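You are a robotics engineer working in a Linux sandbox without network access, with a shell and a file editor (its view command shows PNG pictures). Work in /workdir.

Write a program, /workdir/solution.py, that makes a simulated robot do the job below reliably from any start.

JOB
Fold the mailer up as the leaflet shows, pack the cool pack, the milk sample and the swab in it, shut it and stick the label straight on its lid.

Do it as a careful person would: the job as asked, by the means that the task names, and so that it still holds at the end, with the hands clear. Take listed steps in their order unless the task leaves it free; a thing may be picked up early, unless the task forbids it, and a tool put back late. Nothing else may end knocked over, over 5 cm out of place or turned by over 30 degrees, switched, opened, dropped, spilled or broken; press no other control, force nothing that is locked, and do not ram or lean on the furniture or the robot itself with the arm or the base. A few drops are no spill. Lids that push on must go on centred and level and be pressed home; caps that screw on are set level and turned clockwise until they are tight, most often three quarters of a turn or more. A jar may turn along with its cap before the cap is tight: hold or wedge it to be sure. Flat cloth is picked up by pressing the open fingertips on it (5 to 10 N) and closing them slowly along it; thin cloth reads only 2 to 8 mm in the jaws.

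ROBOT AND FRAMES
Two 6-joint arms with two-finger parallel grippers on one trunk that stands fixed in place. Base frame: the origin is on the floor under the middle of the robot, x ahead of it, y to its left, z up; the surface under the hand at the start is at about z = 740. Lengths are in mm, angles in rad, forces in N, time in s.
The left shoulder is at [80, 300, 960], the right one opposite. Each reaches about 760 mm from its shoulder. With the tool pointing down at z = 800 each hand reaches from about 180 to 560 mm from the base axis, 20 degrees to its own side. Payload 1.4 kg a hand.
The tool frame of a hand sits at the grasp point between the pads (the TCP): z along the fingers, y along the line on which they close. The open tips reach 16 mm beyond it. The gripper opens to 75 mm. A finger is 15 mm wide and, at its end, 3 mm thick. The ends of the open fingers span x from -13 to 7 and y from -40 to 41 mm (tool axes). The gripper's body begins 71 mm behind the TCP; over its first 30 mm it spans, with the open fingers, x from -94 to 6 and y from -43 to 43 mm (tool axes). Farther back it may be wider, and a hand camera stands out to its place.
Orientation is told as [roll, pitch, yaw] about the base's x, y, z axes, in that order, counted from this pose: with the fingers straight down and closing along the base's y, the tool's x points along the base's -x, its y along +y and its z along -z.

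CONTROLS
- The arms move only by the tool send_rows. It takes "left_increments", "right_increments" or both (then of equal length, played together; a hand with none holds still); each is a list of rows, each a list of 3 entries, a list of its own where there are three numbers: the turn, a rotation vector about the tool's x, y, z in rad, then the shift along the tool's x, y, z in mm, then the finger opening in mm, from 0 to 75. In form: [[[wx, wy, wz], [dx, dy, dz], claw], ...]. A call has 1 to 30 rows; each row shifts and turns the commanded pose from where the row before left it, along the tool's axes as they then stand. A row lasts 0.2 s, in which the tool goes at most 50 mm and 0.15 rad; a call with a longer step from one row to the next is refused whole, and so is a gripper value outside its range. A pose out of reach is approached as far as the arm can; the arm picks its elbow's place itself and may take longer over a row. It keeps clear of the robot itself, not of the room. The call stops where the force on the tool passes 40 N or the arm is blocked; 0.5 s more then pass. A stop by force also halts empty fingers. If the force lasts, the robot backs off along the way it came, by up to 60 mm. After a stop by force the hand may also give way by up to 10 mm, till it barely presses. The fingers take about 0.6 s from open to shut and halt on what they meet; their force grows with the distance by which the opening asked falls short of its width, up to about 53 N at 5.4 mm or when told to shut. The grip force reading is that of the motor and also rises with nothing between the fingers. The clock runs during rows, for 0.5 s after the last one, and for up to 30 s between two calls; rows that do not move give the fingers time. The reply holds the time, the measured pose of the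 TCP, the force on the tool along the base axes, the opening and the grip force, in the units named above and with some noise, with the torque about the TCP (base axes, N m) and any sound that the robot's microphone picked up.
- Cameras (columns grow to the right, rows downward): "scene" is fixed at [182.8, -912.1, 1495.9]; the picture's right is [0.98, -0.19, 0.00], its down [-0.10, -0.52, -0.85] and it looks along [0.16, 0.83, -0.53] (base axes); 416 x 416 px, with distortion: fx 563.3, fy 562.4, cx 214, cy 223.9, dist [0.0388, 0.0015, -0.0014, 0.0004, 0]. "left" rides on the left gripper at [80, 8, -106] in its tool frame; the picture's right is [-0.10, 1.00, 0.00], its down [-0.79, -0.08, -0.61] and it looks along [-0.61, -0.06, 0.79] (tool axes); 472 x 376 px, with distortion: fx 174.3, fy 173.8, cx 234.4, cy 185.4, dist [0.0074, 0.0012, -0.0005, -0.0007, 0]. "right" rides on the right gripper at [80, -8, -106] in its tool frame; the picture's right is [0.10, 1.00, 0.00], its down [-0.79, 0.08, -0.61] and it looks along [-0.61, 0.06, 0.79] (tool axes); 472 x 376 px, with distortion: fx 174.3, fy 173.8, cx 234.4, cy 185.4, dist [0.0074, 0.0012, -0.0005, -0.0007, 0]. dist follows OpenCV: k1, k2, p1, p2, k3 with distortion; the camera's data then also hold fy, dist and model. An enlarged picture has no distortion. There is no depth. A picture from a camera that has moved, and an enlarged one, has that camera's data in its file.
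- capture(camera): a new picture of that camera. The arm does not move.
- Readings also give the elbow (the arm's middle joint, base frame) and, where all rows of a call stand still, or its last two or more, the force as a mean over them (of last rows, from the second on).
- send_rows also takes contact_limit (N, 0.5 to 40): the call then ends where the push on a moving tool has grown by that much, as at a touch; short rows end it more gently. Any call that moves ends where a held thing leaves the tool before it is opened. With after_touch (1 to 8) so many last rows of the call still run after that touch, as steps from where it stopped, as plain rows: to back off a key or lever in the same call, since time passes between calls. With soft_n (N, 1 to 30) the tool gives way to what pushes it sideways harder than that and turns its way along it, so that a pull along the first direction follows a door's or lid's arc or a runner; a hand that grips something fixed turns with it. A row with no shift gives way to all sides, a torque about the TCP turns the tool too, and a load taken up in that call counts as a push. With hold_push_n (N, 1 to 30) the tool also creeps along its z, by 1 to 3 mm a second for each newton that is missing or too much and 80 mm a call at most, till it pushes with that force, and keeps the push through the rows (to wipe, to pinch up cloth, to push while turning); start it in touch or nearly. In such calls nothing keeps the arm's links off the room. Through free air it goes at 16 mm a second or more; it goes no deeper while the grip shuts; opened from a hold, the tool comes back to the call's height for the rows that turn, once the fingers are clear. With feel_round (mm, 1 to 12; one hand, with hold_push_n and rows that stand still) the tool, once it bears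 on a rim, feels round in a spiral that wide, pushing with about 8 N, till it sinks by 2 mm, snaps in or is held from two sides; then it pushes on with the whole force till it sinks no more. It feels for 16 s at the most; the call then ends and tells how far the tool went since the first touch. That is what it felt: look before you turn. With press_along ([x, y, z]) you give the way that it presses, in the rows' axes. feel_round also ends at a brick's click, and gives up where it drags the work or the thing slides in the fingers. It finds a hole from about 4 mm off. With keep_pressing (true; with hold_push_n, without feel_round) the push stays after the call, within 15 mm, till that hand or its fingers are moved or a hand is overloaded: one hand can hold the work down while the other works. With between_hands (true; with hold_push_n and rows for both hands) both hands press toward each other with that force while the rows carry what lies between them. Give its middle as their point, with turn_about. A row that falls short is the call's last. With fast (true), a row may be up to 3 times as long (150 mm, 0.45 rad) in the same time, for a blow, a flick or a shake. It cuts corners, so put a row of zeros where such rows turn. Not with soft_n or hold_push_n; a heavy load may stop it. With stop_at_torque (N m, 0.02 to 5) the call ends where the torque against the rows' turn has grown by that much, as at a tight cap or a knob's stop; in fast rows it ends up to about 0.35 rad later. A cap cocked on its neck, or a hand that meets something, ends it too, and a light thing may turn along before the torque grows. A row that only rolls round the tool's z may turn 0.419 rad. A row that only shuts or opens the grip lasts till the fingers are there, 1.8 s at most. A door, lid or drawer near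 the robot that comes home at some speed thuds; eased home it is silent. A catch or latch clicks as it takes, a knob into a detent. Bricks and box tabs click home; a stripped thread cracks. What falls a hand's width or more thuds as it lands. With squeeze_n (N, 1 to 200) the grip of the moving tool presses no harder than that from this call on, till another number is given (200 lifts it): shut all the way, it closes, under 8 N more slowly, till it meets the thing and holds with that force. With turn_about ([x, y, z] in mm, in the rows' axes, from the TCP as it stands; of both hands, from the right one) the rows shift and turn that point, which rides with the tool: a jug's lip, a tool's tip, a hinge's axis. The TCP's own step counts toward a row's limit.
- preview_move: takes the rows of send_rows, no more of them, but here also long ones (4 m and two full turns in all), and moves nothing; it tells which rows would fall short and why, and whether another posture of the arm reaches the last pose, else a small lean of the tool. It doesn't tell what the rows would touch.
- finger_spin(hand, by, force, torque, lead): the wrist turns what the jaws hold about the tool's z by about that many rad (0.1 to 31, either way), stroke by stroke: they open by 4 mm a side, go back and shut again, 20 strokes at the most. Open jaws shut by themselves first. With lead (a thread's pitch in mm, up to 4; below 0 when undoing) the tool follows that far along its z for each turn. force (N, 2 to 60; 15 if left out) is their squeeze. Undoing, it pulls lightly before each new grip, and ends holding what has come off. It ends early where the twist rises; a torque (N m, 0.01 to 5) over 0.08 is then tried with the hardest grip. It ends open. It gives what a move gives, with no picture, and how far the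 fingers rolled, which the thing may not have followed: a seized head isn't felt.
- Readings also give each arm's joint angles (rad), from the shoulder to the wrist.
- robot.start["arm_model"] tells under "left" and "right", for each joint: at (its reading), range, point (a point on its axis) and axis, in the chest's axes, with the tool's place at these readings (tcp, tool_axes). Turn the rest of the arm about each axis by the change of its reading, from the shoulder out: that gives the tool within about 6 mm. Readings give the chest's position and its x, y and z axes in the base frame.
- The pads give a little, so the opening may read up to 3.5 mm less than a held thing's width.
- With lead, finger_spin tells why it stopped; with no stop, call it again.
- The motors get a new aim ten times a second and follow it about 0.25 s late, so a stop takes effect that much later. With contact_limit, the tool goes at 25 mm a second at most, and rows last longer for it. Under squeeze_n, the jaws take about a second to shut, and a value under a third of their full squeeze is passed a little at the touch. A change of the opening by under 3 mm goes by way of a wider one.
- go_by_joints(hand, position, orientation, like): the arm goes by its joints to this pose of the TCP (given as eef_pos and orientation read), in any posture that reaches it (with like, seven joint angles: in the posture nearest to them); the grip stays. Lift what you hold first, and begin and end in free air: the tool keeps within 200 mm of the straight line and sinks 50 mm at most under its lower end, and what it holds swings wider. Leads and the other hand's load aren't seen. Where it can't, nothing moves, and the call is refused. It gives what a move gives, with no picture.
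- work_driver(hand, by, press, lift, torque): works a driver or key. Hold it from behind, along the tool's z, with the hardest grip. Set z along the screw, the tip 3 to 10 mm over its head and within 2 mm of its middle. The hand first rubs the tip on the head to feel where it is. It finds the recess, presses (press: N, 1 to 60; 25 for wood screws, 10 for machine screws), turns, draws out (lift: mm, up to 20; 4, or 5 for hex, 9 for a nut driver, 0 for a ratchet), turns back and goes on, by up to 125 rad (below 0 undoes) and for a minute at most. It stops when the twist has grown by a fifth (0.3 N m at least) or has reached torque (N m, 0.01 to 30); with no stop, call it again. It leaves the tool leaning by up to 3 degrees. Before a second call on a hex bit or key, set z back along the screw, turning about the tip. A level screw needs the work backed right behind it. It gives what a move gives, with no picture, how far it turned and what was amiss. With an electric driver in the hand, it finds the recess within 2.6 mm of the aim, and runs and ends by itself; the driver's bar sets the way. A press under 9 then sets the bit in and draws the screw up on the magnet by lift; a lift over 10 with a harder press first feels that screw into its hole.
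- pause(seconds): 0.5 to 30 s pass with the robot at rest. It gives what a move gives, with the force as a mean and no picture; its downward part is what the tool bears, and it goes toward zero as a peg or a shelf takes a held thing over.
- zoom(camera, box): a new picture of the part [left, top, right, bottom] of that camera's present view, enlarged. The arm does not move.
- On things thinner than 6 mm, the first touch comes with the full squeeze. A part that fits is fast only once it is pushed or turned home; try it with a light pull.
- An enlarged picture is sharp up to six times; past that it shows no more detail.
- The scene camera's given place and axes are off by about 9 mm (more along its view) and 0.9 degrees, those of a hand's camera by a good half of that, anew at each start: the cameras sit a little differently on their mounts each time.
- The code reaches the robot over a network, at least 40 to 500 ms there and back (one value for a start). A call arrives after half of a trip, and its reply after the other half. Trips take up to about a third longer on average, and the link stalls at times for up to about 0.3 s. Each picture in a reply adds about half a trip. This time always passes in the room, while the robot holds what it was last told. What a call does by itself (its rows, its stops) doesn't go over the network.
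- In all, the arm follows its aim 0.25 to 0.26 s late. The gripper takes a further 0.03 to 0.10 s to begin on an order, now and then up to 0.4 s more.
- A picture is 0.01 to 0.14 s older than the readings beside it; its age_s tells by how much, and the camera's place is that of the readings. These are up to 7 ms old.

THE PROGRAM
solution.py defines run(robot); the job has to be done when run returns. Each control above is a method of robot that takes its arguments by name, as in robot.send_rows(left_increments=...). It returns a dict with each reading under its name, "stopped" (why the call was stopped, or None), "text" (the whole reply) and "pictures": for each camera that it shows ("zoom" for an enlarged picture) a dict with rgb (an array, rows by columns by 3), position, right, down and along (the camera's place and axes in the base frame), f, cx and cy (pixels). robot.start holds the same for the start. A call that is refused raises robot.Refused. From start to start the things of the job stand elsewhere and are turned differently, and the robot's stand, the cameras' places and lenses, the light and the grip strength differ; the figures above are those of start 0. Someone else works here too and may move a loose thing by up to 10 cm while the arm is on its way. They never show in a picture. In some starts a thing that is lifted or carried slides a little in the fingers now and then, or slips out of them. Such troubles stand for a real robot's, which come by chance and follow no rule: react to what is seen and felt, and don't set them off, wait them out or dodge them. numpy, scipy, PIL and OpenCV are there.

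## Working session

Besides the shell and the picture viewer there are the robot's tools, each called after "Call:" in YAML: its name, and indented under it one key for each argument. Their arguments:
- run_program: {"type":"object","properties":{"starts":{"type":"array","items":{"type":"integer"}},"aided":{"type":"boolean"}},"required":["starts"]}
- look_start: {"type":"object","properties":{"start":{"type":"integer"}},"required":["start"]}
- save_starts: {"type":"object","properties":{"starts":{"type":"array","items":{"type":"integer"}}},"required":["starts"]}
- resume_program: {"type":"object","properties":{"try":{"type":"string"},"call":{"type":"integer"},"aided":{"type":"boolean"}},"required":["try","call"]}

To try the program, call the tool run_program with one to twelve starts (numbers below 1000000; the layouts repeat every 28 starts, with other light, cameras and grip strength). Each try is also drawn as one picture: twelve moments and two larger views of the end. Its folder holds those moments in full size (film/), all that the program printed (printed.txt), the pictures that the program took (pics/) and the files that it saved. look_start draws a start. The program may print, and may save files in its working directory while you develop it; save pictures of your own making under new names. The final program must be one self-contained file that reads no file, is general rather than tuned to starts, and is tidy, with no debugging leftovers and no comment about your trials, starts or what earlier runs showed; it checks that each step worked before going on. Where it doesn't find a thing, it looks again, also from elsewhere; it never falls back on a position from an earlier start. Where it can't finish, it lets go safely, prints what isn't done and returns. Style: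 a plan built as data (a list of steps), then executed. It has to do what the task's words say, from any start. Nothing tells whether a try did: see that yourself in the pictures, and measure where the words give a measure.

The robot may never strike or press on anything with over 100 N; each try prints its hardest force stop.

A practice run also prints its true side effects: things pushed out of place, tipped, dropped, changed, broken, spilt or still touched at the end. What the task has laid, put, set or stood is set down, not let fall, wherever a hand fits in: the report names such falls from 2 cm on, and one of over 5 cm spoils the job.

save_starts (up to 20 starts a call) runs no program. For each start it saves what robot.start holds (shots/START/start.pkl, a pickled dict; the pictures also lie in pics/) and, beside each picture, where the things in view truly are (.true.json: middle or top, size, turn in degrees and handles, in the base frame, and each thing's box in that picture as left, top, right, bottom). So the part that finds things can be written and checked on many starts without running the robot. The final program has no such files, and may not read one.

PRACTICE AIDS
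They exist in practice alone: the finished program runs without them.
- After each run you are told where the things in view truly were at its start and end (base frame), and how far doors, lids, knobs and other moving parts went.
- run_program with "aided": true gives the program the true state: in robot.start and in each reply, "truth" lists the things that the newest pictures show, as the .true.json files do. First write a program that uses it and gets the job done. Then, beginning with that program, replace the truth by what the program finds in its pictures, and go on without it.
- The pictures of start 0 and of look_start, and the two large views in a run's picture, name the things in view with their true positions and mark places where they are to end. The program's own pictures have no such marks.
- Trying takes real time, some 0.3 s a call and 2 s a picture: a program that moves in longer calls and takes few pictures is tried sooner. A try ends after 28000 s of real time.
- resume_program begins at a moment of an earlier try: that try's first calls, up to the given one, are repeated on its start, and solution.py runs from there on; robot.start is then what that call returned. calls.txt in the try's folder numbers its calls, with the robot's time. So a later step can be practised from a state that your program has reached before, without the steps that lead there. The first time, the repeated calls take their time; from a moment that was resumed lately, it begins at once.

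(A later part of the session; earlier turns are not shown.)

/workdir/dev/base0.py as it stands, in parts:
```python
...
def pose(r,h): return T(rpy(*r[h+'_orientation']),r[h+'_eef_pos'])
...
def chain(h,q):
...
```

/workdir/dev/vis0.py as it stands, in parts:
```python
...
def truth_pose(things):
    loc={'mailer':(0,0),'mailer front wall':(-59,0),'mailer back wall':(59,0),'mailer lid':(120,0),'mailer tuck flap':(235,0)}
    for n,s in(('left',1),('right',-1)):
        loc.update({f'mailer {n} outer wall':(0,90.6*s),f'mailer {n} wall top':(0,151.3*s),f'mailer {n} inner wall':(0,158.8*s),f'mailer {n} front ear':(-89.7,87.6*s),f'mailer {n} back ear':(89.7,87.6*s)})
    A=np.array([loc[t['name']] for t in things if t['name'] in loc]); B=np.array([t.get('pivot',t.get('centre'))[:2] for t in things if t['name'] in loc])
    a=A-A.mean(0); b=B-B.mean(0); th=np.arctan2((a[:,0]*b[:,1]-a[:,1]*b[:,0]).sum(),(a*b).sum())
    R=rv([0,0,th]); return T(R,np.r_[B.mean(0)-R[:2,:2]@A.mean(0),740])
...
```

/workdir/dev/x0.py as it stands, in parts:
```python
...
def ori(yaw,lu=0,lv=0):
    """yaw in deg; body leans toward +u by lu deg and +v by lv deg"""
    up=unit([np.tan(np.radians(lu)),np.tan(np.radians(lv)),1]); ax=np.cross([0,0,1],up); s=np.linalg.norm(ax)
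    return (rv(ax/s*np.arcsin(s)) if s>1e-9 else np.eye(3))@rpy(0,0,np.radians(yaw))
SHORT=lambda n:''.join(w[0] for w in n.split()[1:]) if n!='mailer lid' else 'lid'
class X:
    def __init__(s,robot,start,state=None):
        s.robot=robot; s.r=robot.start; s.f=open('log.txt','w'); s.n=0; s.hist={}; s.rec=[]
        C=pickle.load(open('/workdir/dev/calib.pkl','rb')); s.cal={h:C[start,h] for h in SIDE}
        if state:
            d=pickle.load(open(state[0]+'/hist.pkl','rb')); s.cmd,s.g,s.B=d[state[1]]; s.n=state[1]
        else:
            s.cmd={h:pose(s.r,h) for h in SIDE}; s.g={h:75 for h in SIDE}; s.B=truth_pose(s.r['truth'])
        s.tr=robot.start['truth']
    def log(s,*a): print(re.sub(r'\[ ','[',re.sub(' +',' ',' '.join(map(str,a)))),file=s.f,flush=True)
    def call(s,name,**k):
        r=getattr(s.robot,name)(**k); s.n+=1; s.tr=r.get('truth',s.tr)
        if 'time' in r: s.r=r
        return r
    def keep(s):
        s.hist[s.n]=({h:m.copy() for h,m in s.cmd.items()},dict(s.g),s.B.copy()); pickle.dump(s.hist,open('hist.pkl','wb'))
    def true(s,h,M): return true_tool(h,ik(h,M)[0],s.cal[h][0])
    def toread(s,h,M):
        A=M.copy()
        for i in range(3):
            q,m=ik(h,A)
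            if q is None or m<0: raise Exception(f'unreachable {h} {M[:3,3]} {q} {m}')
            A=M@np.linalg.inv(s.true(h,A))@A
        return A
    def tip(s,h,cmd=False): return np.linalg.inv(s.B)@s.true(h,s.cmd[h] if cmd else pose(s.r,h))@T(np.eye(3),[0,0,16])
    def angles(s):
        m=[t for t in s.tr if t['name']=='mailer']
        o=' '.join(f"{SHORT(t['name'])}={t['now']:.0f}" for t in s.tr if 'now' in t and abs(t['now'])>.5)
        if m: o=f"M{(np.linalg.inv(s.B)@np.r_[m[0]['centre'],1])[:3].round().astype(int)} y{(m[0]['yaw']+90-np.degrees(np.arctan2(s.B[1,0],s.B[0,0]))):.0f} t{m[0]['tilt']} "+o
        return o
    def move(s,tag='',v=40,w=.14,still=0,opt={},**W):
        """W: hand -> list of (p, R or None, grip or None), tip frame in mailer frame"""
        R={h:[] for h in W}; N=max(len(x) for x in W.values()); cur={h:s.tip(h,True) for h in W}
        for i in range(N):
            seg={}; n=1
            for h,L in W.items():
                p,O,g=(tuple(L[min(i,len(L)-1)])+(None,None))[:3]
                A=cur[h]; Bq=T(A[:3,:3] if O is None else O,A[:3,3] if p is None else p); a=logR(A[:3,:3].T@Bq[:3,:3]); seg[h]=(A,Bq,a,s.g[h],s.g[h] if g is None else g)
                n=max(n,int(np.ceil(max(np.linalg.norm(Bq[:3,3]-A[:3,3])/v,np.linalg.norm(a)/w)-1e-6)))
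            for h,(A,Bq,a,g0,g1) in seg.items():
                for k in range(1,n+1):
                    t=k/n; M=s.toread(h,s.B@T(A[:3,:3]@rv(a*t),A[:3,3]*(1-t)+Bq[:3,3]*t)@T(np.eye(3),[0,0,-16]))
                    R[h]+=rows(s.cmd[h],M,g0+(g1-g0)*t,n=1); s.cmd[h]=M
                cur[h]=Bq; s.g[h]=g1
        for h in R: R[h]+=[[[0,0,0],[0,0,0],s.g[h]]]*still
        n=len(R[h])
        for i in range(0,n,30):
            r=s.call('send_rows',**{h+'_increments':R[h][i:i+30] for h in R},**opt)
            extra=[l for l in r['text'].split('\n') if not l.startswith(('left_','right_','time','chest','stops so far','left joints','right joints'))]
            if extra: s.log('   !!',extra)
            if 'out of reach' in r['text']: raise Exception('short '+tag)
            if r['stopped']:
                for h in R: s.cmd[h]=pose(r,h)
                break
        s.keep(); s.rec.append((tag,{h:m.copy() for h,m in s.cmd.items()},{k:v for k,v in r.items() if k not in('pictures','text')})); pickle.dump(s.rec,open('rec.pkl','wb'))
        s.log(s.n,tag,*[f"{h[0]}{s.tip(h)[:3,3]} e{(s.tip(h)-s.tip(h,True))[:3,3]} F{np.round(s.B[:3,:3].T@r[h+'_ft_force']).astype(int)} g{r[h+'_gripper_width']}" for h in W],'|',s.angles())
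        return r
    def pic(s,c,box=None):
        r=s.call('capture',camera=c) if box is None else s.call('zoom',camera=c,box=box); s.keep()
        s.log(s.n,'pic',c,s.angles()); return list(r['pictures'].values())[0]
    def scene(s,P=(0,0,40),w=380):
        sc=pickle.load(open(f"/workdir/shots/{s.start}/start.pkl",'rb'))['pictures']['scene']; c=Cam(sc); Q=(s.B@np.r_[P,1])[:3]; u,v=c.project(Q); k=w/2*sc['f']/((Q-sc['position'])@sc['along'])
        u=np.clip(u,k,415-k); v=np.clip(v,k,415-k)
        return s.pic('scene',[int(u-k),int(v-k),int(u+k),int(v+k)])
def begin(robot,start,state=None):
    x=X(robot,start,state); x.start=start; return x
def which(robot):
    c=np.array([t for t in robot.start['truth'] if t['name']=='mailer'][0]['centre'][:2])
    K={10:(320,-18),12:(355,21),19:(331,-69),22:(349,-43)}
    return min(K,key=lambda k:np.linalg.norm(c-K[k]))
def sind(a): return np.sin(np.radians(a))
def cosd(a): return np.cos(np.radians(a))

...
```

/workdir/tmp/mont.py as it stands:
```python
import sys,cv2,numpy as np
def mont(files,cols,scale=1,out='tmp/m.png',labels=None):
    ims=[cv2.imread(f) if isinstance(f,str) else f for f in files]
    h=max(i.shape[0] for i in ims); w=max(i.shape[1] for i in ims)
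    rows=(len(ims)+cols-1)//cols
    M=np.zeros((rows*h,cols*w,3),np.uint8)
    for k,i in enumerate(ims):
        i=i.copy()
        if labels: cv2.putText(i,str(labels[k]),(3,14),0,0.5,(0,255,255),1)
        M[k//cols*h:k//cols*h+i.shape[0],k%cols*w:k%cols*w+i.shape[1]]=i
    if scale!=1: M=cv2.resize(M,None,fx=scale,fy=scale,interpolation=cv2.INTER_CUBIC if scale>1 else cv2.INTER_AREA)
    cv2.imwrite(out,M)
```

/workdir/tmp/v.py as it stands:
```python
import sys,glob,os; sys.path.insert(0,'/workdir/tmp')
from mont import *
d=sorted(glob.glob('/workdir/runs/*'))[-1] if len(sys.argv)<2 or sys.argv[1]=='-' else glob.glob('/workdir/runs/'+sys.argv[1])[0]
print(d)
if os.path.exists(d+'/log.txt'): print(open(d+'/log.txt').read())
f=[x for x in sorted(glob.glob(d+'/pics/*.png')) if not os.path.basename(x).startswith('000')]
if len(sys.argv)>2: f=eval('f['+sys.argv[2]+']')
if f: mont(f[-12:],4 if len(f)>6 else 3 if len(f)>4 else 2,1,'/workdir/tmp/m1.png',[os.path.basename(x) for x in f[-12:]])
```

```bash
cd /workdir; python - <<'EOF'
s=open('dev/x0.py').read()
s=s.replace("""    def tip(s,h,cmd=False): return np.linalg.inv(s.B)@s.true(h,s.cmd[h] if cmd else pose(s.r,h))@T(np.eye(3),[0,0,16])""",
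"""    def tip(s,h,cmd=False): return np.linalg.inv(s.B)@(s.aim[h] if cmd else s.true(h,pose(s.r,h)))@T(np.eye(3),[0,0,16])
    def loaded(s,h,M,F):
        if not np.any(F): return M
        q=ik(h,M)[0]; M,P,A=chain(h,q); p=M[:3,3]+16*M[:3,2]
        return chain(h,q+np.array([A[j]@np.cross((p-P[j])/1000,F) for j in range(6)])/KQ)[0]
    def force(s,h):
        q=ik(h,pose(s.r,h))[0]; M,P,A=chain(h,q); p=M[:3,3]+16*M[:3,2]; J=np.array([np.cross(A[j],(p-P[j])/1000) for j in range(6)])
        return s.B[:3,:3].T@np.linalg.lstsq(J/KQ[:,None]/SQ[:,None],(ik(h,s.cmd[h])[0]-q)/SQ,rcond=None)[0]""")
s=s.replace("class X:","KQ=np.array([300,300,300,13,13,11.]); SQ=np.array([3,4,5,6,5,6.])\nclass X:")
s=s.replace("s.cmd,s.g,s.B=d[state[1]]","s.cmd,s.g,s.B,s.aim,s.F=d[state[1]]")
s=s.replace("s.B=truth_pose(s.r['truth'])","s.B=truth_pose(s.r['truth']); s.aim={h:s.true(h,s.cmd[h]) for h in SIDE}; s.F={h:np.zeros(3) for h in SIDE}")
s=s.replace("dict(s.g),s.B.copy())","dict(s.g),s.B.copy(),dict(s.aim),dict(s.F))")
s=s.replace("p,O,g=(tuple(L[min(i,len(L)-1)])+(None,None))[:3]","p,O,g,F=(tuple(L[min(i,len(L)-1)])+(None,None,None))[:4]")
s=s.replace("s.g[h] if g is None else g)","s.g[h] if g is None else g,s.F[h],s.F[h] if F is None else s.B[:3,:3]@F)")
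s=s.replace("np.linalg.norm(a)/w)-1e-6)))","np.linalg.norm(a)/w,np.linalg.norm(seg[h][6]-seg[h][5])/3)-1e-6)))")
s=s.replace("for h,(A,Bq,a,g0,g1) in seg.items():","for h,(A,Bq,a,g0,g1,F0,F1) in seg.items():")
s=s.replace("t=k/n; M=s.toread(h,s.B@T(A[:3,:3]@rv(a*t),A[:3,3]*(1-t)+Bq[:3,3]*t)@T(np.eye(3),[0,0,-16]))","t=k/n; s.aim[h]=s.B@T(A[:3,:3]@rv(a*t),A[:3,3]*(1-t)+Bq[:3,3]*t)@T(np.eye(3),[0,0,-16]); M=s.loaded(h,s.toread(h,s.aim[h]),F0+(F1-F0)*t)")
s=s.replace("cur[h]=Bq; s.g[h]=g1","cur[h]=Bq; s.g[h]=g1; s.F[h]=F1")
s=s.replace("for h in R: s.cmd[h]=pose(r,h)","for h in R: s.cmd[h]=pose(r,h); s.aim[h]=s.true(h,s.cmd[h]); s.F[h]=np.zeros(3)")
s=s.replace("F{np.round(s.B[:3,:3].T@r[h+'_ft_force']).astype(int)}","F{np.round(-s.B[:3,:3].T@r[h+'_ft_force']).astype(int)}{np.round(s.force(h)).astype(int)}")
s=s.replace("np.linalg.norm(a)/w,np","np.linalg.norm(a)/min(w,.11),np")
open('dev/x0.py','w').write(s)
EOF
cat > solution.py <<'EOF'
import sys; sys.path.insert(0,'/workdir/dev')
from x0 import *
Z=[0,0,0]
def trial(x,u,edge,hinge,yaw,lean,g,N=11):
    O=ori(yaw,0,lean); off=-O[:,1]*g/2; r=edge-hinge
    x.log('---',yaw,lean,g)
    x.move('down',v=12,left=[(off+[u,edge+8,15],O,g,Z),(off+[u,edge+8,1],O,g,Z)])
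    x.move('in',v=4,left=[(off+[u,edge+1,0.5],O,g,[0,-2,-3]),(off+[u,edge-1,0.5],O,g,[0,-N,-3])])
    a=np.degrees(12/r)
    x.move('up',v=4,left=[(off+[u,hinge+r*cosd(a)-1,r*sind(a)],O,g,[0,-N,0])])
    x.move('dn',v=6,left=[(off+[u,edge-1,1],O,g,[0,-N/2,0]),(off+[u,edge+8,3],O,g,Z)])
def run(robot):
    s=which(robot); x=begin(robot,s)
    OR=ori(30,0,-25); u=85 if s==22 else 0; edge,hinge=(143.5,87.6) if s==22 else (219.5,130)
    x.move('pre',right=[([u,-50,60],OR,0)],left=[([u,edge+8,60],ori(0),0)])
    x.move('hold',v=8,right=[([u,-50,10],),([u,-50,2.5],),([u,-50,2.5],None,None,[0,0,-10]),([u,-50,2.5],None,None,[0,4,-25])])
    for yaw,lean,g in [(0,0,0),(0,20,0),(0,35,0),(0,6,75),(0,15,75),(-70,0,0)]:
        trial(x,u,edge,hinge,yaw,lean,g)
EOF
```

```text
(no output)
```

Call:
run_program:
  starts: [22,12]
  aided: true

```text
start 22: the program ran to its end; ended at 46 s after 26 calls; force stops 0; side effects: ms box back is still touched; picture: runs/016_start22/film.png
truly, at the start (base frame, mm): mailer middle [349.0, -43.0, 741.0], turned -87.0 degrees; cool pack middle [464.0, 271.0, 750.0], turned -148.0 degrees; mailer inside top [353.0, -42.0, 743.0], turned -87.0 degrees; milk sample middle [408.0, 379.0, 757.0], turned -151.0 degrees; swab middle [607.0, 174.0, 748.0], turned -168.0 degrees; label middle [401.0, -408.0, 815.0], turned -126.0 degrees; mailer left inner wall middle [339.0, 146.0, 741.0], turned to 0.0 degrees (shut 90.0, open 0.0); mailer front wall middle [260.0, -47.0, 741.0], turned to -0.0 degrees (shut 90.0, open 0.0); mailer left wall top middle [341.0, 113.0, 741.0], turned to 0.0 degrees (shut 90.0, open 0.0); mailer right front ear middle [267.0, -161.0, 741.0], turned to -0.0 degrees (shut 90.0, open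 0.0); mailer left outer wall middle [343.0, 79.0, 741.0], turned to -0.0 degrees (shut 90.0, open 0.0); mailer left front ear middle [255.0, 66.0, 741.0], turned to -0.0 degrees (shut 90.0, open 0.0); mailer left back ear middle [431.0, 76.0, 741.0], turned to 0.0 degrees (shut 90.0, open 0.0); mailer right outer wall middle [355.0, -164.0, 741.0], turned to -0.0 degrees (shut 90.0, open 0.0); mailer right wall top middle [357.0, -198.0, 741.0], turned to 0.0 degrees (shut 90.0, open 0.0); mailer back wall middle [439.0, -38.0, 741.0], turned to -0.0 degrees (shut 90.0, open 0.0)
truly, at the end (base frame, mm): mailer middle [349.0, -42.0, 742.0], turned -87.0 degrees; cool pack middle [464.0, 271.0, 750.0], turned -148.0 degrees; mailer inside top [353.0, -42.0, 743.0], turned -87.0 degrees; milk sample middle [408.0, 379.0, 757.0], turned -151.0 degrees; swab middle [607.0, 174.0, 748.0], turned -168.0 degrees; label middle [401.0, -408.0, 815.0], turned -126.0 degrees; mailer left back ear middle [431.0, 76.0, 742.0], turned to 1.2 degrees (shut 90.0, open 0.0); mailer back wall middle [439.0, -38.0, 741.0], turned to 0.0 degrees (shut 90.0, open 0.0); mailer right back ear middle [443.0, -151.0, 742.0], turned to 0.1 degrees (shut 90.0, open 0.0); mailer left wall top middle [341.0, 113.0, 742.0], turned to -0.0 degrees (shut 90.0, open 0.0); mailer left outer wall middle [343.0, 79.0, 742.0], turned to -0.0 degrees (shut 90.0, open 0.0); mailer left inner wall middle [339.0, 146.0, 742.0], turned to -0.0 degrees (shut 90.0, open 0.0); mailer right lid wing middle [533.0, -135.0, 742.0], turned to 0.1 degrees (shut 90.0, open 0.0); mailer right outer wall middle [355.0, -164.0, 742.0], turned to 0.0 degrees (shut 90.0, open 0.0); mailer lid middle [526.0, -33.0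, 741.0], turned to 0.0 degrees (shut 90.0, open 0.0); mailer left lid wing middle [522.0, 69.0, 742.0], turned to 0.0 degrees (shut 90.0, open 0.0)
truly, parts that move: mailer left inner wall turns from 90 (shut) to 0 (open) degrees: 0 at the start, 0 to 0 on the way, -0 at the end; mailer front wall turns from 90 (shut) to 0 (open) degrees: -0 at the start, -0 to -0 on the way, -0 at the end; mailer left wall top turns from 90 (shut) to 0 (open) degrees: 0 at the start, 0 to 0 on the way, -0 at the end; mailer right front ear turns from 90 (shut) to 0 (open) degrees: -0 at the start, -0 to -0 on the way, -0 at the end; mailer left outer wall turns from 90 (shut) to 0 (open) degrees: -0 at the start, -0 to -0 on the way, -0 at the end; mailer left front ear turns from 90 (shut) to 0 (open) degrees: -0 at the start, -0 to -0 on the way, -0 at the end; mailer left back ear turns from 90 (shut) to 0 (open) degrees: 0 at the start, 0 to 13 on the way, 1.2 at the end; mailer right outer wall turns from 90 (shut) to 0 (open) degrees: -0 at the start, -0 to -0 on the way, 0 at the end

start 12: the program ran to its end; ended at 49 s after 26 calls; force stops 0; side effects: ms box is still touched; picture: runs/016_start12/film.png
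truly, at the start (base frame, mm): mailer middle [355.0, 21.0, 741.0], turned -73.0 degrees; cool pack middle [363.0, 416.0, 750.0], turned -104.0 degrees; mailer inside top [359.0, 22.0, 743.0], turned -73.0 degrees; milk sample middle [533.0, 256.0, 757.0], turned 48.0 degrees; swab middle [436.0, 261.0, 748.0], turned 73.0 degrees; label middle [440.0, -296.0, 815.0], turned -96.0 degrees; black lead middle [338.0, -480.0, 743.0]; mailer left inner wall middle [299.0, 201.0, 741.0], turned to 0.0 degrees (shut 90.0, open 0.0); mailer left wall top middle [309.0, 170.0, 741.0], turned to 0.0 degrees (shut 90.0, open 0.0); mailer left outer wall middle [319.0, 137.0, 741.0], turned to -0.0 degrees (shut 90.0, open 0.0); mailer left back ear middle [405.0, 156.0, 741.0], turned to 0.0 degrees (shut 90.0, open 0.0); black plug middle [457.0, -446.0, 746.0], turned -90.0 degrees; mailer left front ear middle [237.0, 104.0, 741.0], turned to -0.0 degrees (shut 90.0, open 0.0); label feeder middle [478.0, -300.0, 777.0], turned -96.0 degrees; red lead middle [338.0, -590.0, 743.0]; black plug middle [457.0, -514.0, 746.0], turned -90.0 degrees
truly, at the end (base frame, mm): mailer middle [355.0, 21.0, 741.0], turned -73.0 degrees; cool pack middle [363.0, 416.0, 750.0], turned -104.0 degrees; mailer inside top [358.0, 22.0, 743.0], turned -73.0 degrees; milk sample middle [533.0, 256.0, 757.0], turned 48.0 degrees; swab middle [436.0, 261.0, 748.0], turned 73.0 degrees; label middle [440.0, -296.0, 815.0], turned -96.0 degrees; mailer left inner wall middle [299.0, 201.0, 743.0], turned to 1.2 degrees (shut 90.0, open 0.0); mailer right outer wall middle [390.0, -95.0, 741.0], turned to 0.0 degrees (shut 90.0, open 0.0); mailer left wall top middle [309.0, 170.0, 742.0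], turned to 1.2 degrees (shut 90.0, open 0.0); mailer right wall top middle [400.0, -127.0, 742.0], turned to -0.0 degrees (shut 90.0, open 0.0); mailer right back ear middle [472.0, -62.0, 742.0], turned to 0.0 degrees (shut 90.0, open 0.0); mailer right front ear middle [304.0, -114.0, 742.0], turned to 0.0 degrees (shut 90.0, open 0.0); mailer back wall middle [440.0, 48.0, 741.0], turned to 0.0 degrees (shut 90.0, open 0.0); mailer left outer wall middle [319.0, 137.0, 741.0], turned to -0.0 degrees (shut 90.0, open 0.0); mailer front wall middle [269.0, -5.0, 742.0], turned to 0.0 degrees (shut 90.0, open 0.0); mailer right inner wall middle [410.0, -159.0, 742.0], turned to -0.0 degrees (shut 90.0, open 0.0)
truly, parts that move: mailer left inner wall turns from 90 (shut) to 0 (open) degrees: 0 at the start, 0 to 6.9 on the way, 1.2 at the end; mailer left wall top turns from 90 (shut) to 0 (open) degrees: 0 at the start, 0 to 6.2 on the way, 1.2 at the end; mailer left outer wall turns from 90 (shut) to 0 (open) degrees: -0 at the start, -0 to 2.1 on the way, -0 at the end; mailer left back ear turns from 90 (shut) to 0 (open) degrees: 0 at the start, 0 to 0 on the way, -0 at the end; mailer left front ear turns from 90 (shut) to 0 (open) degrees: -0 at the start, -0 to -0 on the way, 0 at the end; mailer right outer wall turns from 90 (shut) to 0 (open) degrees: -0 at the start, -0 to -0 on the way, 0 at the end; mailer right wall top turns from 90 (shut) to 0 (open) degrees: 0 at the start, 0 to 0 on the way, -0 at the end; mailer right front ear turns from 90 (shut) to 0 (open) degrees: -0 at the start, -0 to -0 on the way, 0 at the end
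```

```bash
cd /workdir; cat runs/016_start22/log.txt runs/016_start12/log.txt | cut -c1-250
```

```text
1 pre r[83.5 -47.3 60.1] e[-1.5 2.7 0.1] F[7 2 -1][0 -1 2] g0.0 l[84.3 152.1 59.9] e[-0.7 0.6 -0.1] F[7 -4 -1][0 0 -1] g0.0 | M[0 0 1] y-0 t0 
2 hold r[81.9 -49.9 0.5] e[-3.1 0.1 -2. ] F[0 4 -26][0 3 -23] g0.0 | M[0 0 2] y-0 t0 
--- 0 0 0
3 down l[84.8 152.3 1.4] e[-0.2 0.8 0.4] F[1 0 -1][0 0 -1] g0.0 | M[0 0 2] y-0 t0 
4 in l[86.9 138.8 0.3] e[1.9 -3.7 -0.2] F[-7 -8 0][-1 -10 -4] g0.0 | M[0 0 2] y-0 t0 
5 up l[86.9 137.6 11.6] e[1.9 -3.6 -0.3] F[0 -11 0][-1 -10 0] g0.0 | M[0 0 2] y-0 t0 lbe=11
6 dn l[83.7 151.2 2.4] e[-1.3 -0.3 -0.6] F[4 -2 0][0 0 1] g0.0 | M[0 0 2] y-0 t0 lbe=1
--- 0 20 0
7 down l[84.8 151.7 1.9] e[-0.2 0.2 0.9] F[0 -1 -1][0 -1 -1] g0.0 | M[0 0 2] y-0 t0 lbe=1
8 in l[85.7 139.4 1.5] e[0.7 -3.1 1. ] F[-5 -9 0][-1 -10 -4] g0.0 | M[0 0 2] y-0 t0 lbe=1
9 up l[85.9 137.8 13.5] e[0.9 -3.4 1.5] F[-1 -9 0][-1 -10 -1] g0.0 | M[0 0 2] y-0 t0 lbe=13
10 dn l[83.8 151.3 3.4] e[-1.2 -0.2 0.4] F[-6 2 2][0 0 0] g0.0 | M[0 0 2] y-0 t0 lbe=1
--- 0 35 0
11 down l[84.5 151.2 1.6] e[-0.5 -0.3 0.6] F[-1 0 0][0 0 1] g0.0 | M[0 0 2] y-0 t0 lbe=1
12 in l[85.8 139.9 1.9] e[0.8 -2.6 1.4] F[4 -11 -1][0 -10 -3] g0.0 | M[0 0 2] y-0 t0 lbe=1
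13 up l[87.1 119.8 26.8] e[2.1 -21.4 14.9] F[-5 0 3][0 -2 0] g0.0 | M[0 0 2] y-0 t0 
14 dn l[84.3 150.7 3.9] e[-0.7 -0.8 0.9] F[-3 1 2][0 0 0] g0.0 | M[0 1 2] y-0 t0 
--- 0 6 75
15 down l[85. 113.8 6.1] e[-0. -0.5 1.2] F[0 -1 -1][0 0 -1] g75.0 | M[0 1 2] y-0 t0 
16 in l[85.9 99.9 4.7] e[0.9 -5.3 0.3] F[7 -14 -3][0 -10 -2] g75.0 | M[0 1 2] y-0 t0 
17 up l[86.3 98.8 15.1] e[1.3 -5.1 -0.7] F[0 -9 1][0 -9 2] g75.0 | M[0 1 2] y-0 t0 lbe=10
18 dn l[84.7 113.9 6.2] e[-0.3 -0.3 -0.7] F[-6 3 2][0 0 1] g75.0 | M[0 1 2] y-0 t0 lbe=1
--- 0 15 75
19 down l[85.6 115.7 11.9] e[0.6 0.4 1.2] F[-4 3 1][0 -1 -2] g75.0 | M[0 1 2] y-0 t0 lbe=1
20 in l[87.9 101.2 11.8] e[2.9 -5. 1.6] F[-6 -6 -4][0 -10 -3] g75.0 | M[0 1 2] y-0 t0 lbe=1
21 up l[87.9 100.4 21.8] e[2.9 -4.6 0.2] F[1 -9 1][0 -9 2] g75.0 | M[0 1 2] y-0 t0 lbe=11
22 dn l[85. 115.2 11. ] e[-0. -0.1 -1.7] F[-1 1 0][0 1 2] g75.0 | M[0 1 2] y-0 t0 lbe=1
--- -70 0 0
23 down l[84.4 151.7 1.6] e[-0.6 0.2 0.6] F[3 -2 -1][0 0 -1] g0.4 | M[0 1 2] y-0 t0 lbe=1
24 in l[84.7 143.5 0.2] e[-0.3 1. -0.3] F[4 -17 -1][0 -11 -2] g0.4 | M[0 1 2] y-0 t0 
25 up l[84.9 142.7 11. ] e[-0.1 1.5 -0.9] F[0 -12 0][0 -12 2] g0.4 | M[0 1 2] y-0 t0 lbe=11
26 dn l[84.7 153.9 3.2] e[-0.3 2.4 0.2] F[-3 3 2][0 -1 0] g0.4 | M[0 1 2] y-0 t0 lbe=1
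1 pre r[-0.9 -50.5 60.3] e[-0.9 -0.5 0.3] F[5 1 -2][0 0 -1] g0.0 l[0.2 227.7 61.1] e[0.2 0.2 1.1] F[-2 1 -1][-1 0 -4] g0.0 | M[0 0 1] y-0 t0 
2 hold r[-1.2 -50.3 0.5] e[-1.2 -0.3 -2. ] F[1 4 -28][0 3 -22] g0.0 | M[0 0 1] y-0 t0 
--- 0 0 0
3 down l[0.1 228.3 1.6] e[0.1 0.8 0.6] F[1 1 -2][-1 0 -3] g0.0 | M[0 0 1] y-0 t0 
4 in l[3.6 216.5 0.8] e[3.6 -2. 0.3] F[3 -15 -3][-1 -11 -5] g0.0 | M[0 0 1] y-0 t0 
5 up l[3.7 215.4 11.7] e[3.7 -2.3 -0.3] F[1 -10 1][-1 -11 -1] g0.0 | M[0 0 1] y-0 t0 liw=5 lwt=5
6 dn l[0.4 227.5 3.2] e[0.4 0. 0.2] F[0 0 -2][0 0 0] g0.0 | M[0 0 1] y-0 t0 liw=1 lwt=1
--- 0 20 0
7 down l[0.7 227.5 1.4] e[0.7 -0. 0.4] F[1 0 -1][0 -1 0] g0.0 | M[0 0 1] y-0 t0 liw=1 lwt=1
8 in l[2.5 217.1 0.4] e[2.5 -1.4 -0.1] F[1 -13 -3][0 -10 -2] g0.0 | M[0 0 1] y-0 t0 liw=1
9 up l[2.5 215.6 12.6] e[2.5 -2.1 0.6] F[4 -10 -2][0 -10 1] g0.0 | M[0 0 1] y-0 t0 liw=6 lwt=6
10 dn l[-0.4 228.3 2.8] e[-0.4 0.8 -0.2] F[-2 1 3][0 0 -1] g0.0 | M[0 0 1] y-0 t0 liw=1 lwt=1
--- 0 35 0
11 down l[-0.7 227.9 1. ] e[-0.7 0.4 0. ] F[2 0 -2][0 -1 0] g0.0 | M[0 0 1] y-0 t0 liw=1 lwt=1
12 in l[0.7 217.2 1. ] e[0.7 -1.3 0.5] F[-2 -12 0][0 -9 -2] g0.0 | M[0 0 1] y-0 t0 liw=1 lwt=1
13 up l[0.8 216.8 12.3] e[0.8 -0.9 0.3] F[1 -10 2][0 -10 1] g0.0 | M[0 0 1] y-0 t0 liw=4 lwt=4 low=2
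14 dn l[-0.2 227.3 2.6] e[-0.2 -0.2 -0.4] F[-2 1 4][0 2 3] g0.0 | M[0 0 1] y-0 t0 liw=1 lwt=1
--- 0 6 75
15 down l[-0.3 190.1 5.6] e[-0.3 -0.1 0.7] F[0 -1 -1][0 0 -2] g74.8 | M[0 0 1] y-0 t0 liw=1 lwt=1
16 in l[3. 176.5 5.1] e[3. -4.7 0.6] F[-2 -10 1][0 -10 -3] g74.9 | M[0 0 1] y-0 t0 liw=1 lwt=1
17 up l[3.3 175.4 16.8] e[3.3 -5. 0.9] F[2 -8 2][-1 -10 -1] g74.9 | M[0 0 1] y-0 t0 liw=5 lwt=5 low=2
18 dn l[-0.5 189.8 6.9] e[-0.5 -0.5 0. ] F[-4 2 3][0 0 1] g74.8 | M[0 0 1] y-0 t0 liw=1 lwt=1
--- 0 15 75
19 down l[0.5 191.2 10.1] e[0.5 -0. -0.6] F[-1 1 -1][0 1 2] g74.8 | M[0 0 1] y-0 t0 liw=1 lwt=1
20 in l[2.8 178.4 11.3] e[2.8 -3.9 1.1] F[-3 -10 -1][-1 -10 -4] g74.9 | M[0 0 1] y-0 t0 liw=1 lwt=1
21 up l[3.1 177.2 22.5] e[3.1 -4.2 0.8] F[0 -10 1][0 -10 1] g74.9 | M[0 0 1] y-0 t0 liw=4 lwt=4 low=2
22 dn l[-0.3 191.4 13.2] e[-0.3 0.1 0.5] F[0 1 3][0 -1 -2] g74.8 | M[0 0 1] y-0 t0 liw=1 lwt=1
--- -70 0 0
23 down l[-0.7 227.2 1.6] e[-0.7 -0.3 0.6] F[0 1 -2][0 1 -3] g0.1 | M[0 0 1] y-0 t0 liw=1 lwt=1
24 in l[-0.1 221.5 1.2] e[-0.1 3. 0.7] F[-4 -10 2][0 -12 -3] g0.1 | M[0 0 1] y-0 t0 liw=1 lwt=1
25 up l[-0.1 220.1 13. ] e[-0.1 2.4 1. ] F[1 -11 2][0 -11 -2] g0.1 | M[0 0 1] y-0 t0 liw=7 lwt=6
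26 dn l[-0.4 229.7 3.4] e[-0.4 2.2 0.4] F[2 -1 0][0 0 -1] g0.1 | M[0 0 1] y-0 t0 liw=1 lwt=1
```

```bash
cd /workdir; cat > solution.py <<'EOF'
import sys; sys.path.insert(0,'/workdir/dev')
from x0 import *
Z=[0,0,0]
def lift(x,u,edge,hinge,top,N=11):
    O=ori(0,0,8); r=edge-hinge
    x.move('down',v=12,left=[([u,edge+9,15],O,0,Z),([u,edge+9,1],)])
    x.move('in',v=4,left=[([u,edge+3,0.5],O,0,[0,-2,-3]),([u,edge-2,0.5],O,0,[0,-N,-3])])
    P=lambda a:([u,hinge+(r-2)*cosd(a),r*sind(a)],O,0,[0,-N*cosd(a),-N*sind(a)])
    for a in range(15,top+1,15): x.move(f'up{a}',v=4,left=[P(a-10),P(a-5),P(a)])
    x.move('off',v=4,left=[([u,hinge+(r+12)*cosd(top-10),(r+12)*sind(top-10)],O,0,Z)])
    x.move('off',v=10,left=[([u,edge+12,r*sind(top)],),([u,edge+12,5],)])
def run(robot):
    s=which(robot); x=begin(robot,s)
    OR=ori(30,0,-25); u=85 if s==22 else 0; edge,hinge=(143.5,87.6) if s==22 else (219.5,153)
    x.move('pre',right=[([u,-50,60],OR,0)],left=[([u,edge+8,60],ori(0),0)])
    x.move('hold',v=8,right=[([u,-50,10],),([u,-50,2.5],),([u,-50,2.5],None,None,[0,0,-10]),([u,-50,2.5],None,None,[0,4,-25])])
    lift(x,u,edge,hinge,60 if s==22 else 75)
    if s==22:
        def P(a,r=40): return ([u,87.6+r*cosd(a)+4*sind(a),1.4+r*sind(a)-2*cosd(a)],ori(0,0,np.clip(80-a,5,35)))
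        x.move('in',v=5,left=[([u,140,10],ori(0,0,35))])
        for top in [75,90,110,130,150]:
            x.move(f'arc{top}',v=8,left=[P(a) for a in range(max(30,top-50),top+1,5)],still=2)
            x.move('back',v=8,left=[P(a) for a in range(top,max(15,top-60),-10)],still=2)
        x.call('pause',seconds=20); x.log(x.angles())
        x.pic('left')
    else:
        x.pic('left')
        x.move('in',v=8,left=[([u,200,3],ori(0,0,35))])
        for v,z in [(170,3),(150,6),(140,15),(125,28),(110,36),(95,40),(85,40),(100,40),(130,25),(160,5)]:
            x.move('up',v=5,left=[([0,v,z],)])
            if v in(140,85): x.pic('right')
        x.scene()
EOF
```

```text
(no output)
```

Call:
run_program:
  starts: [22,12]
  aided: true

```text
start 22: the program ran to its end; ended at 75 s after 23 calls; force stops 0; side effects: ms box back is still touched; picture: runs/017_start22/film.png
truly, at the start (base frame, mm): mailer middle [349.0, -43.0, 741.0], turned -87.0 degrees; cool pack middle [464.0, 271.0, 750.0], turned -148.0 degrees; mailer inside top [353.0, -42.0, 743.0], turned -87.0 degrees; milk sample middle [408.0, 379.0, 757.0], turned -151.0 degrees; swab middle [607.0, 174.0, 748.0], turned -168.0 degrees; label middle [401.0, -408.0, 815.0], turned -126.0 degrees; mailer left inner wall middle [339.0, 146.0, 741.0], turned to 0.0 degrees (shut 90.0, open 0.0); mailer front wall middle [260.0, -47.0, 741.0], turned to -0.0 degrees (shut 90.0, open 0.0); mailer left wall top middle [341.0, 113.0, 741.0], turned to 0.0 degrees (shut 90.0, open 0.0); mailer right front ear middle [267.0, -161.0, 741.0], turned to -0.0 degrees (shut 90.0, open 0.0); mailer left outer wall middle [343.0, 79.0, 741.0], turned to -0.0 degrees (shut 90.0, open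 0.0); mailer left front ear middle [255.0, 66.0, 741.0], turned to -0.0 degrees (shut 90.0, open 0.0); mailer left back ear middle [431.0, 76.0, 741.0], turned to 0.0 degrees (shut 90.0, open 0.0); mailer right outer wall middle [355.0, -164.0, 741.0], turned to -0.0 degrees (shut 90.0, open 0.0); mailer right wall top middle [357.0, -198.0, 741.0], turned to 0.0 degrees (shut 90.0, open 0.0); mailer back wall middle [439.0, -38.0, 741.0], turned to -0.0 degrees (shut 90.0, open 0.0)
truly, at the end (base frame, mm): mailer middle [349.0, -42.0, 742.0], turned -87.0 degrees; cool pack middle [464.0, 271.0, 750.0], turned -148.0 degrees; mailer inside top [353.0, -42.0, 743.0], turned -87.0 degrees; milk sample middle [408.0, 379.0, 757.0], turned -151.0 degrees; swab middle [607.0, 174.0, 748.0], turned -168.0 degrees; label middle [401.0, -408.0, 815.0], turned -126.0 degrees; mailer left back ear middle [431.0, 76.0, 744.0], turned to 6.1 degrees (shut 90.0, open 0.0); mailer back wall middle [439.0, -37.0, 741.0], turned to 0.1 degrees (shut 90.0, open 0.0); mailer right back ear middle [443.0, -151.0, 742.0], turned to 0.1 degrees (shut 90.0, open 0.0); mailer left outer wall middle [343.0, 79.0, 742.0], turned to -0.0 degrees (shut 90.0, open 0.0); mailer right lid wing middle [533.0, -135.0, 742.0], turned to 0.1 degrees (shut 90.0, open 0.0); mailer right outer wall middle [355.0, -163.0, 742.0], turned to 0.1 degrees (shut 90.0, open 0.0); mailer lid middle [526.0, -33.0, 741.0], turned to 0.0 degrees (shut 90.0, open 0.0); mailer left lid wing middle [522.0, 69.0, 742.0], turned to 0.1 degrees (shut 90.0, open 0.0); mailer left wall top middle [341.0, 113.0, 742.0], turned to -0.0 degrees (shut 90.0, open 0.0); mailer right wall top middle [357.0, -197.0, 742.0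], turned to -0.0 degrees (shut 90.0, open 0.0)
truly, parts that move: mailer left inner wall turns from 90 (shut) to 0 (open) degrees: 0 at the start, 0 to 0 on the way, -0 at the end; mailer front wall turns from 90 (shut) to 0 (open) degrees: -0 at the start, -0 to -0 on the way, -0 at the end; mailer left wall top turns from 90 (shut) to 0 (open) degrees: 0 at the start, 0 to 0 on the way, -0 at the end; mailer right front ear turns from 90 (shut) to 0 (open) degrees: -0 at the start, -0 to -0 on the way, -0 at the end; mailer left outer wall turns from 90 (shut) to 0 (open) degrees: -0 at the start, -0 to -0 on the way, -0 at the end; mailer left front ear turns from 90 (shut) to 0 (open) degrees: -0 at the start, -0 to -0 on the way, -0 at the end; mailer left back ear turns from 90 (shut) to 0 (open) degrees: 0 at the start, 0 to 11.9 on the way, 6.1 at the end; mailer right outer wall turns from 90 (shut) to 0 (open) degrees: -0 at the start, -0 to 0.1 on the way, 0.1 at the end

start 12: the program ran to its end; ended at 46 s after 26 calls; force stops 0; side effects: ms box is still touched; picture: runs/017_start12/film.png
truly, at the start (base frame, mm): mailer middle [355.0, 21.0, 741.0], turned -73.0 degrees; cool pack middle [363.0, 416.0, 750.0], turned -104.0 degrees; mailer inside top [359.0, 22.0, 743.0], turned -73.0 degrees; milk sample middle [533.0, 256.0, 757.0], turned 48.0 degrees; swab middle [436.0, 261.0, 748.0], turned 73.0 degrees; label middle [440.0, -296.0, 815.0], turned -96.0 degrees; black lead middle [338.0, -480.0, 743.0]; mailer left inner wall middle [299.0, 201.0, 741.0], turned to 0.0 degrees (shut 90.0, open 0.0); mailer left wall top middle [309.0, 170.0, 741.0], turned to 0.0 degrees (shut 90.0, open 0.0); mailer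 left outer wall middle [319.0, 137.0, 741.0], turned to -0.0 degrees (shut 90.0, open 0.0); mailer left back ear middle [405.0, 156.0, 741.0], turned to 0.0 degrees (shut 90.0, open 0.0); black plug middle [457.0, -446.0, 746.0], turned -90.0 degrees; mailer left front ear middle [237.0, 104.0, 741.0], turned to -0.0 degrees (shut 90.0, open 0.0); label feeder middle [478.0, -300.0, 777.0], turned -96.0 degrees; red lead middle [338.0, -590.0, 743.0]; black plug middle [457.0, -514.0, 746.0], turned -90.0 degrees
truly, at the end (base frame, mm): mailer middle [355.0, 21.0, 741.0], turned -73.0 degrees; cool pack middle [363.0, 416.0, 750.0], turned -104.0 degrees; mailer inside top [358.0, 23.0, 743.0], turned -73.0 degrees; milk sample middle [533.0, 256.0, 757.0], turned 48.0 degrees; swab middle [436.0, 261.0, 748.0], turned 73.0 degrees; label middle [440.0, -296.0, 815.0], turned -96.0 degrees; mailer left wall top middle [309.0, 170.0, 742.0], turned to -0.1 degrees (shut 90.0, open 0.0); mailer left inner wall middle [299.0, 202.0, 742.0], turned to 0.1 degrees (shut 90.0, open 0.0); mailer left outer wall middle [319.0, 137.0, 742.0], turned to 0.0 degrees (shut 90.0, open 0.0); mailer right outer wall middle [390.0, -95.0, 742.0], turned to 0.0 degrees (shut 90.0, open 0.0); mailer right wall top middle [400.0, -127.0, 742.0], turned to -0.0 degrees (shut 90.0, open 0.0); mailer left front ear middle [237.0, 104.0, 742.0], turned to -0.0 degrees (shut 90.0, open 0.0); mailer left back ear middle [405.0, 156.0, 742.0], turned to -0.0 degrees (shut 90.0, open 0.0); mailer right front ear middle [304.0, -113.0, 742.0], turned to 0.0 degrees (shut 90.0, open 0.0); mailer right back ear middle [472.0, -61.0, 742.0], turned to 0.0 degrees (shut 90.0, open 0.0); mailer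 front wall middle [269.0, -5.0, 742.0], turned to 0.0 degrees (shut 90.0, open 0.0)
truly, parts that move: mailer left inner wall turns from 90 (shut) to 0 (open) degrees: 0 at the start, -0.2 to 7 on the way, 0.1 at the end; mailer left wall top turns from 90 (shut) to 0 (open) degrees: 0 at the start, -0.3 to 6.7 on the way, -0.1 at the end; mailer left outer wall turns from 90 (shut) to 0 (open) degrees: -0 at the start, -0 to 0.4 on the way, 0 at the end; mailer left back ear turns from 90 (shut) to 0 (open) degrees: 0 at the start, 0 to 0 on the way, -0 at the end; mailer left front ear turns from 90 (shut) to 0 (open) degrees: -0 at the start, -0 to -0 on the way, -0 at the end; mailer right outer wall turns from 90 (shut) to 0 (open) degrees: -0 at the start, -0 to -0 on the way, 0 at the end; mailer right wall top turns from 90 (shut) to 0 (open) degrees: 0 at the start, 0 to 0 on the way, -0 at the end; mailer right front ear turns from 90 (shut) to 0 (open) degrees: -0 at the start, -0 to -0 on the way, 0 at the end
```

```bash
cd /workdir; cat runs/017_start22/log.txt runs/017_start12/log.txt | cut -c1-250; python tmp/v.py 017_start12 >/dev/null
```

```text
1 pre r[83.8 -47.6 59.9] e[-1.2 2.4 -0.1] F[8 2 -1][0 -1 2] g0.0 l[84.5 151.6 60.6] e[-0.5 0.1 0.6] F[4 -3 -1][0 0 -1] g0.0 | M[0 0 1] y-0 t0 
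2 hold r[82.6 -50. 0.6] e[-2.4 -0. -1.9] F[0 4 -27][0 3 -23] g0.0 | M[0 0 2] y-0 t0 
3 down l[85.1 153. 1.9] e[0.1 0.5 0.9] F[1 0 -3][0 -1 -1] g0.0 | M[0 0 2] y-0 t0 
4 in l[86.8 138.8 0.3] e[1.8 -2.7 -0.2] F[6 -15 -5][-1 -10 -3] g0.0 | M[0 0 2] y-0 t0 
5 up15 l[87.1 137.9 12.4] e[2.1 -1.8 -2.1] F[0 -11 1][0 -10 0] g0.0 | M[0 0 2] y-0 t0 lbe=12
6 up30 l[93.4 107.4 29.5] e[8.4 -26.9 1.6] F[1 -1 0][0 -1 0] g0.0 | M[0 0 2] y-0 t0 lbe=6
7 up45 l[93.8 101.8 38.2] e[8.8 -23.9 -1.4] F[3 -2 2][0 0 0] g0.0 | M[0 0 2] y-0 t0 lbe=6
8 up60 l[92.2 99.2 42.9] e[7.2 -15.4 -5.5] F[6 -4 -1][0 0 0] g0.0 | M[0 0 2] y-0 t0 lbe=6
9 off l[83.9 129.9 51.5] e[-1.1 -1.4 -0.5] F[-4 1 1][0 1 1] g0.0 | M[0 1 2] y-0 t0 lbe=6
10 off l[85.3 154.9 6.5] e[0.3 -0.6 1.5] F[-4 3 1][0 0 -2] g0.0 | M[0 1 2] y-0 t0 lbe=6
11 in l[85.4 140.4 9.6] e[0.4 0.4 -0.4] F[-1 1 -1][0 0 1] g0.0 | M[0 1 2] y-0 t0 lbe=6
12 arc75 l[84.8 101.6 40.2] e[-0.2 -0.2 0.7] F[3 -2 0][0 0 -1] g0.0 | M[0 1 2] y-0 t0 lbe=6
13 back l[85.5 125.3 17. ] e[0.5 -0.2 0.5] F[0 0 -1][0 0 0] g0.0 | M[0 1 2] y-0 t0 lbe=6
14 arc90 l[85.6 90.6 41.5] e[0.6 -1. 0.1] F[4 -3 0][0 0 -1] g0.0 | M[0 1 2] y-0 t0 lbe=6
15 back l[84.6 120.6 25.6] e[-0.4 -0.2 0. ] F[3 0 0][0 0 0] g0.0 | M[0 1 2] y-0 t0 lbe=6
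16 arc110 l[86.2 77.3 39.4] e[1.2 -0.3 -0.3] F[3 -2 -1][0 0 0] g0.0 | M[0 1 2] y-0 t0 lbe=6
17 back l[85.1 110.7 32.9] e[0.1 -0.4 -2.1] F[-3 1 1][1 1 3] g0.0 | M[0 1 2] y-0 t0 lbe=6
18 arc130 l[85.3 64.4 32.8] e[0.3 -0.6 -0.6] F[3 -4 0][0 0 1] g0.0 | M[0 1 2] y-0 t0 lbe=6
19 back l[84.6 97.3 38. ] e[-0.4 -1.1 -2.5] F[-4 3 1][1 1 4] g0.0 | M[0 1 2] y-0 t0 lbe=6
20 arc150 l[84.7 53.5 22.8] e[-0.3 -1.5 -0.3] F[0 0 -1][1 0 1] g0.0 | M[0 1 2] y-0 t0 lbe=6
21 back l[83.6 83.4 37.7] e[-1.4 -1.2 -3.5] F[-2 3 1][1 1 5] g0.0 | M[0 1 2] y-0 t0 lbe=6
M[0 1 2] y-0 t0 lbe=6
23 pic left M[0 1 2] y-0 t0 lbe=6
1 pre r[-0.3 -51.1 59.7] e[-0.3 -1.1 -0.3] F[5 1 -1][0 0 -1] g0.0 l[0.6 227.9 61.2] e[0.6 0.4 1.2] F[0 0 -2][-1 0 -5] g0.0 | M[0 0 1] y-0 t0 
2 hold r[-1.4 -50.7 0.4] e[-1.4 -0.7 -2.1] F[1 4 -27][1 3 -22] g0.0 | M[0 0 1] y-0 t0 
3 down l[0.1 229.4 1.8] e[0.1 0.9 0.8] F[0 1 -2][-1 -1 -4] g0.0 | M[0 0 1] y-0 t0 
4 in l[3.9 216.4 1.8] e[3.9 -1.1 1.3] F[3 -14 0][-1 -12 -9] g0.0 | M[0 0 1] y-0 t0 
5 up15 l[4. 214.7 16.4] e[4. -0.6 -0.8] F[-2 -8 2][-1 -10 -2] g0.0 | M[0 0 1] y-0 t0 liw=7 lwt=7
6 up30 l[14.4 181.7 37. ] e[14.4 -27.2 3.8] F[0 -1 1][-1 -1 -1] g0.0 | M[0 0 1] y-0 t0 
7 up45 l[12.6 176.6 48.6] e[12.6 -22. 1.6] F[1 -1 2][0 0 -1] g0.0 | M[0 0 1] y-0 t0 
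8 up60 l[11.2 170.3 56.7] e[11.2 -15. -0.9] F[1 -1 0][0 0 -1] g0.0 | M[0 0 1] y-0 t0 
9 up75 l[8.7 164.8 60.9] e[8.7 -4.9 -3.4] F[0 -1 2][0 0 -1] g0.0 | M[0 0 1] y-0 t0 
10 off l[-0.1 185.7 71.6] e[-0.1 -0.5 0.4] F[3 0 1][0 0 0] g0.0 | M[0 0 1] y-0 t0 
11 off l[0.1 232. 5.3] e[0.1 0.5 0.3] F[0 -1 -3][0 -1 -1] g0.0 | M[0 0 1] y-0 t0 
12 pic left M[0 0 1] y-0 t0 
13 in l[-0.1 199.9 3.3] e[-0.1 -0.1 0.3] F[0 0 -2][0 0 -1] g0.0 | M[0 0 1] y-0 t0 
14 up l[-1. 169.3 4.3] e[-1. -0.7 1.3] F[0 -1 -1][0 -1 -1] g0.0 | M[0 0 1] y-0 t0 
15 up l[-0.6 150.3 6.5] e[-0.6 0.3 0.5] F[-1 -1 1][-1 -2 -3] g0.0 | M[0 0 1] y-0 t0 
16 up l[-0.2 139.8 15.1] e[-0.2 -0.2 0.1] F[0 0 2][0 0 -1] g0.0 | M[0 0 1] y-0 t0 
17 pic right M[0 0 1] y-0 t0 
18 up l[-0.6 125.7 28.8] e[-0.6 0.7 0.8] F[1 1 5][-1 -3 -4] g0.0 | M[0 0 1] y-0 t0 
19 up l[-0.6 110.3 36.7] e[-0.6 0.3 0.7] F[0 -1 4][0 -2 -2] g0.0 | M[0 0 1] y-0 t0 
20 up l[-0.3 95.2 40.7] e[-0.3 0.2 0.7] F[1 0 1][0 -1 -2] g0.0 | M[0 0 1] y-0 t0 
21 up l[-1.3 85.7 40.5] e[-1.3 0.7 0.5] F[1 -1 3][0 -1 -2] g0.0 | M[0 0 1] y-0 t0 
22 pic right M[0 0 1] y-0 t0 
23 up l[0.3 100. 40.2] e[0.3 0. 0.2] F[-3 2 3][0 0 0] g0.0 | M[0 0 1] y-0 t0 
24 up l[0.3 130. 26.3] e[0.3 -0. 1.3] F[1 -1 -1][0 -2 -2] g0.0 | M[0 0 1] y-0 t0 
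25 up l[-0.1 159.7 5.4] e[-0.1 -0.3 0.4] F[0 0 -2][0 1 2] g0.0 | M[0 0 1] y-0 t0 
26 pic scene M[0 0 1] y-0 t0 
```

```bash
cd /workdir; cat > solution.py <<'EOF'
import sys; sys.path.insert(0,'/workdir/dev')
from x0 import *
Z=[0,0,0]
def lift(x,u,edge,hinge,N=11):
    O=ori(0,0,15); r=edge-hinge
    x.move('down',v=12,left=[([u,edge+9,15],O,0,Z),([u,edge+9,1],)])
    x.move('in',v=4,left=[([u,edge+3,0.5],O,0,[0,-2,-3]),([u,edge-2,0.5],O,0,[0,-N,-3])])
    x.move('up',v=4,left=[([u,edge-3,11],O,0,[0,-N,0])])
    x.move('dn',v=4,left=[([u,edge-2,3],O,0,[0,-N,0]),([u,edge+2,3],O,0,Z),([u,edge+8,1],O,0,Z)])
    O=ori(0,0,30)
    x.move('in',v=4,left=[([u,edge+6,0.5],O,0,[0,-1,-2]),([u,edge-1,0.5],O,0,[0,-8,-2])])
    P=lambda a:([u,hinge+(r-1)*cosd(a),r*sind(a)],O,0,[0,-8,0])
    for a in (15,25,35): x.move(f'up{a}',v=4,left=[P(a-5),P(a)])
def run(robot):
    s=which(robot); x=begin(robot,s)
    OR=ori(30,0,-25); u=85 if s==22 else 0; edge,hinge=(143.5,87.6) if s==22 else (219.5,153)
    x.move('pre',right=[([u,-50,60],OR,0)],left=[([u,edge+8,60],ori(0),0)])
    x.move('hold',v=8,right=[([u,-50,10],),([u,-50,2.5],),([u,-50,2.5],None,None,[0,0,-10]),([u,-50,2.5],None,None,[0,4,-25])])
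    lift(x,u,edge,hinge)
    if s==22:
        def P(a,r=40): return ([u,87.6+r*cosd(a)+4*sind(a),1.4+r*sind(a)-2*cosd(a)],ori(0,0,np.clip(90-a,5,35)),0,Z)
        x.move('in',v=5,left=[([u,115,30],ori(0,0,35),0,[0,-3,0])])
        for top in [75,90,110,130,150]:
            x.move(f'arc{top}',v=8,left=[P(a) for a in range(max(50,top-50),top+1,5)],still=2)
            x.move('back',v=8,left=[P(a) for a in range(top,max(15,top-60),-10)],still=2)
        x.call('pause',seconds=20); x.log(x.angles())
        x.pic('left')
    else:
        for v,z in [(190,38),(170,38),(150,36),(140,34),(125,34),(110,36),(95,40),(85,40),(100,40),(130,25),(160,5)]:
            x.move('up',v=5,left=[([0,v,z],None,0,[0,-3,0])])
            if v in(140,85): x.pic('right')
        x.scene()
EOF
```

```text
(no output)
```

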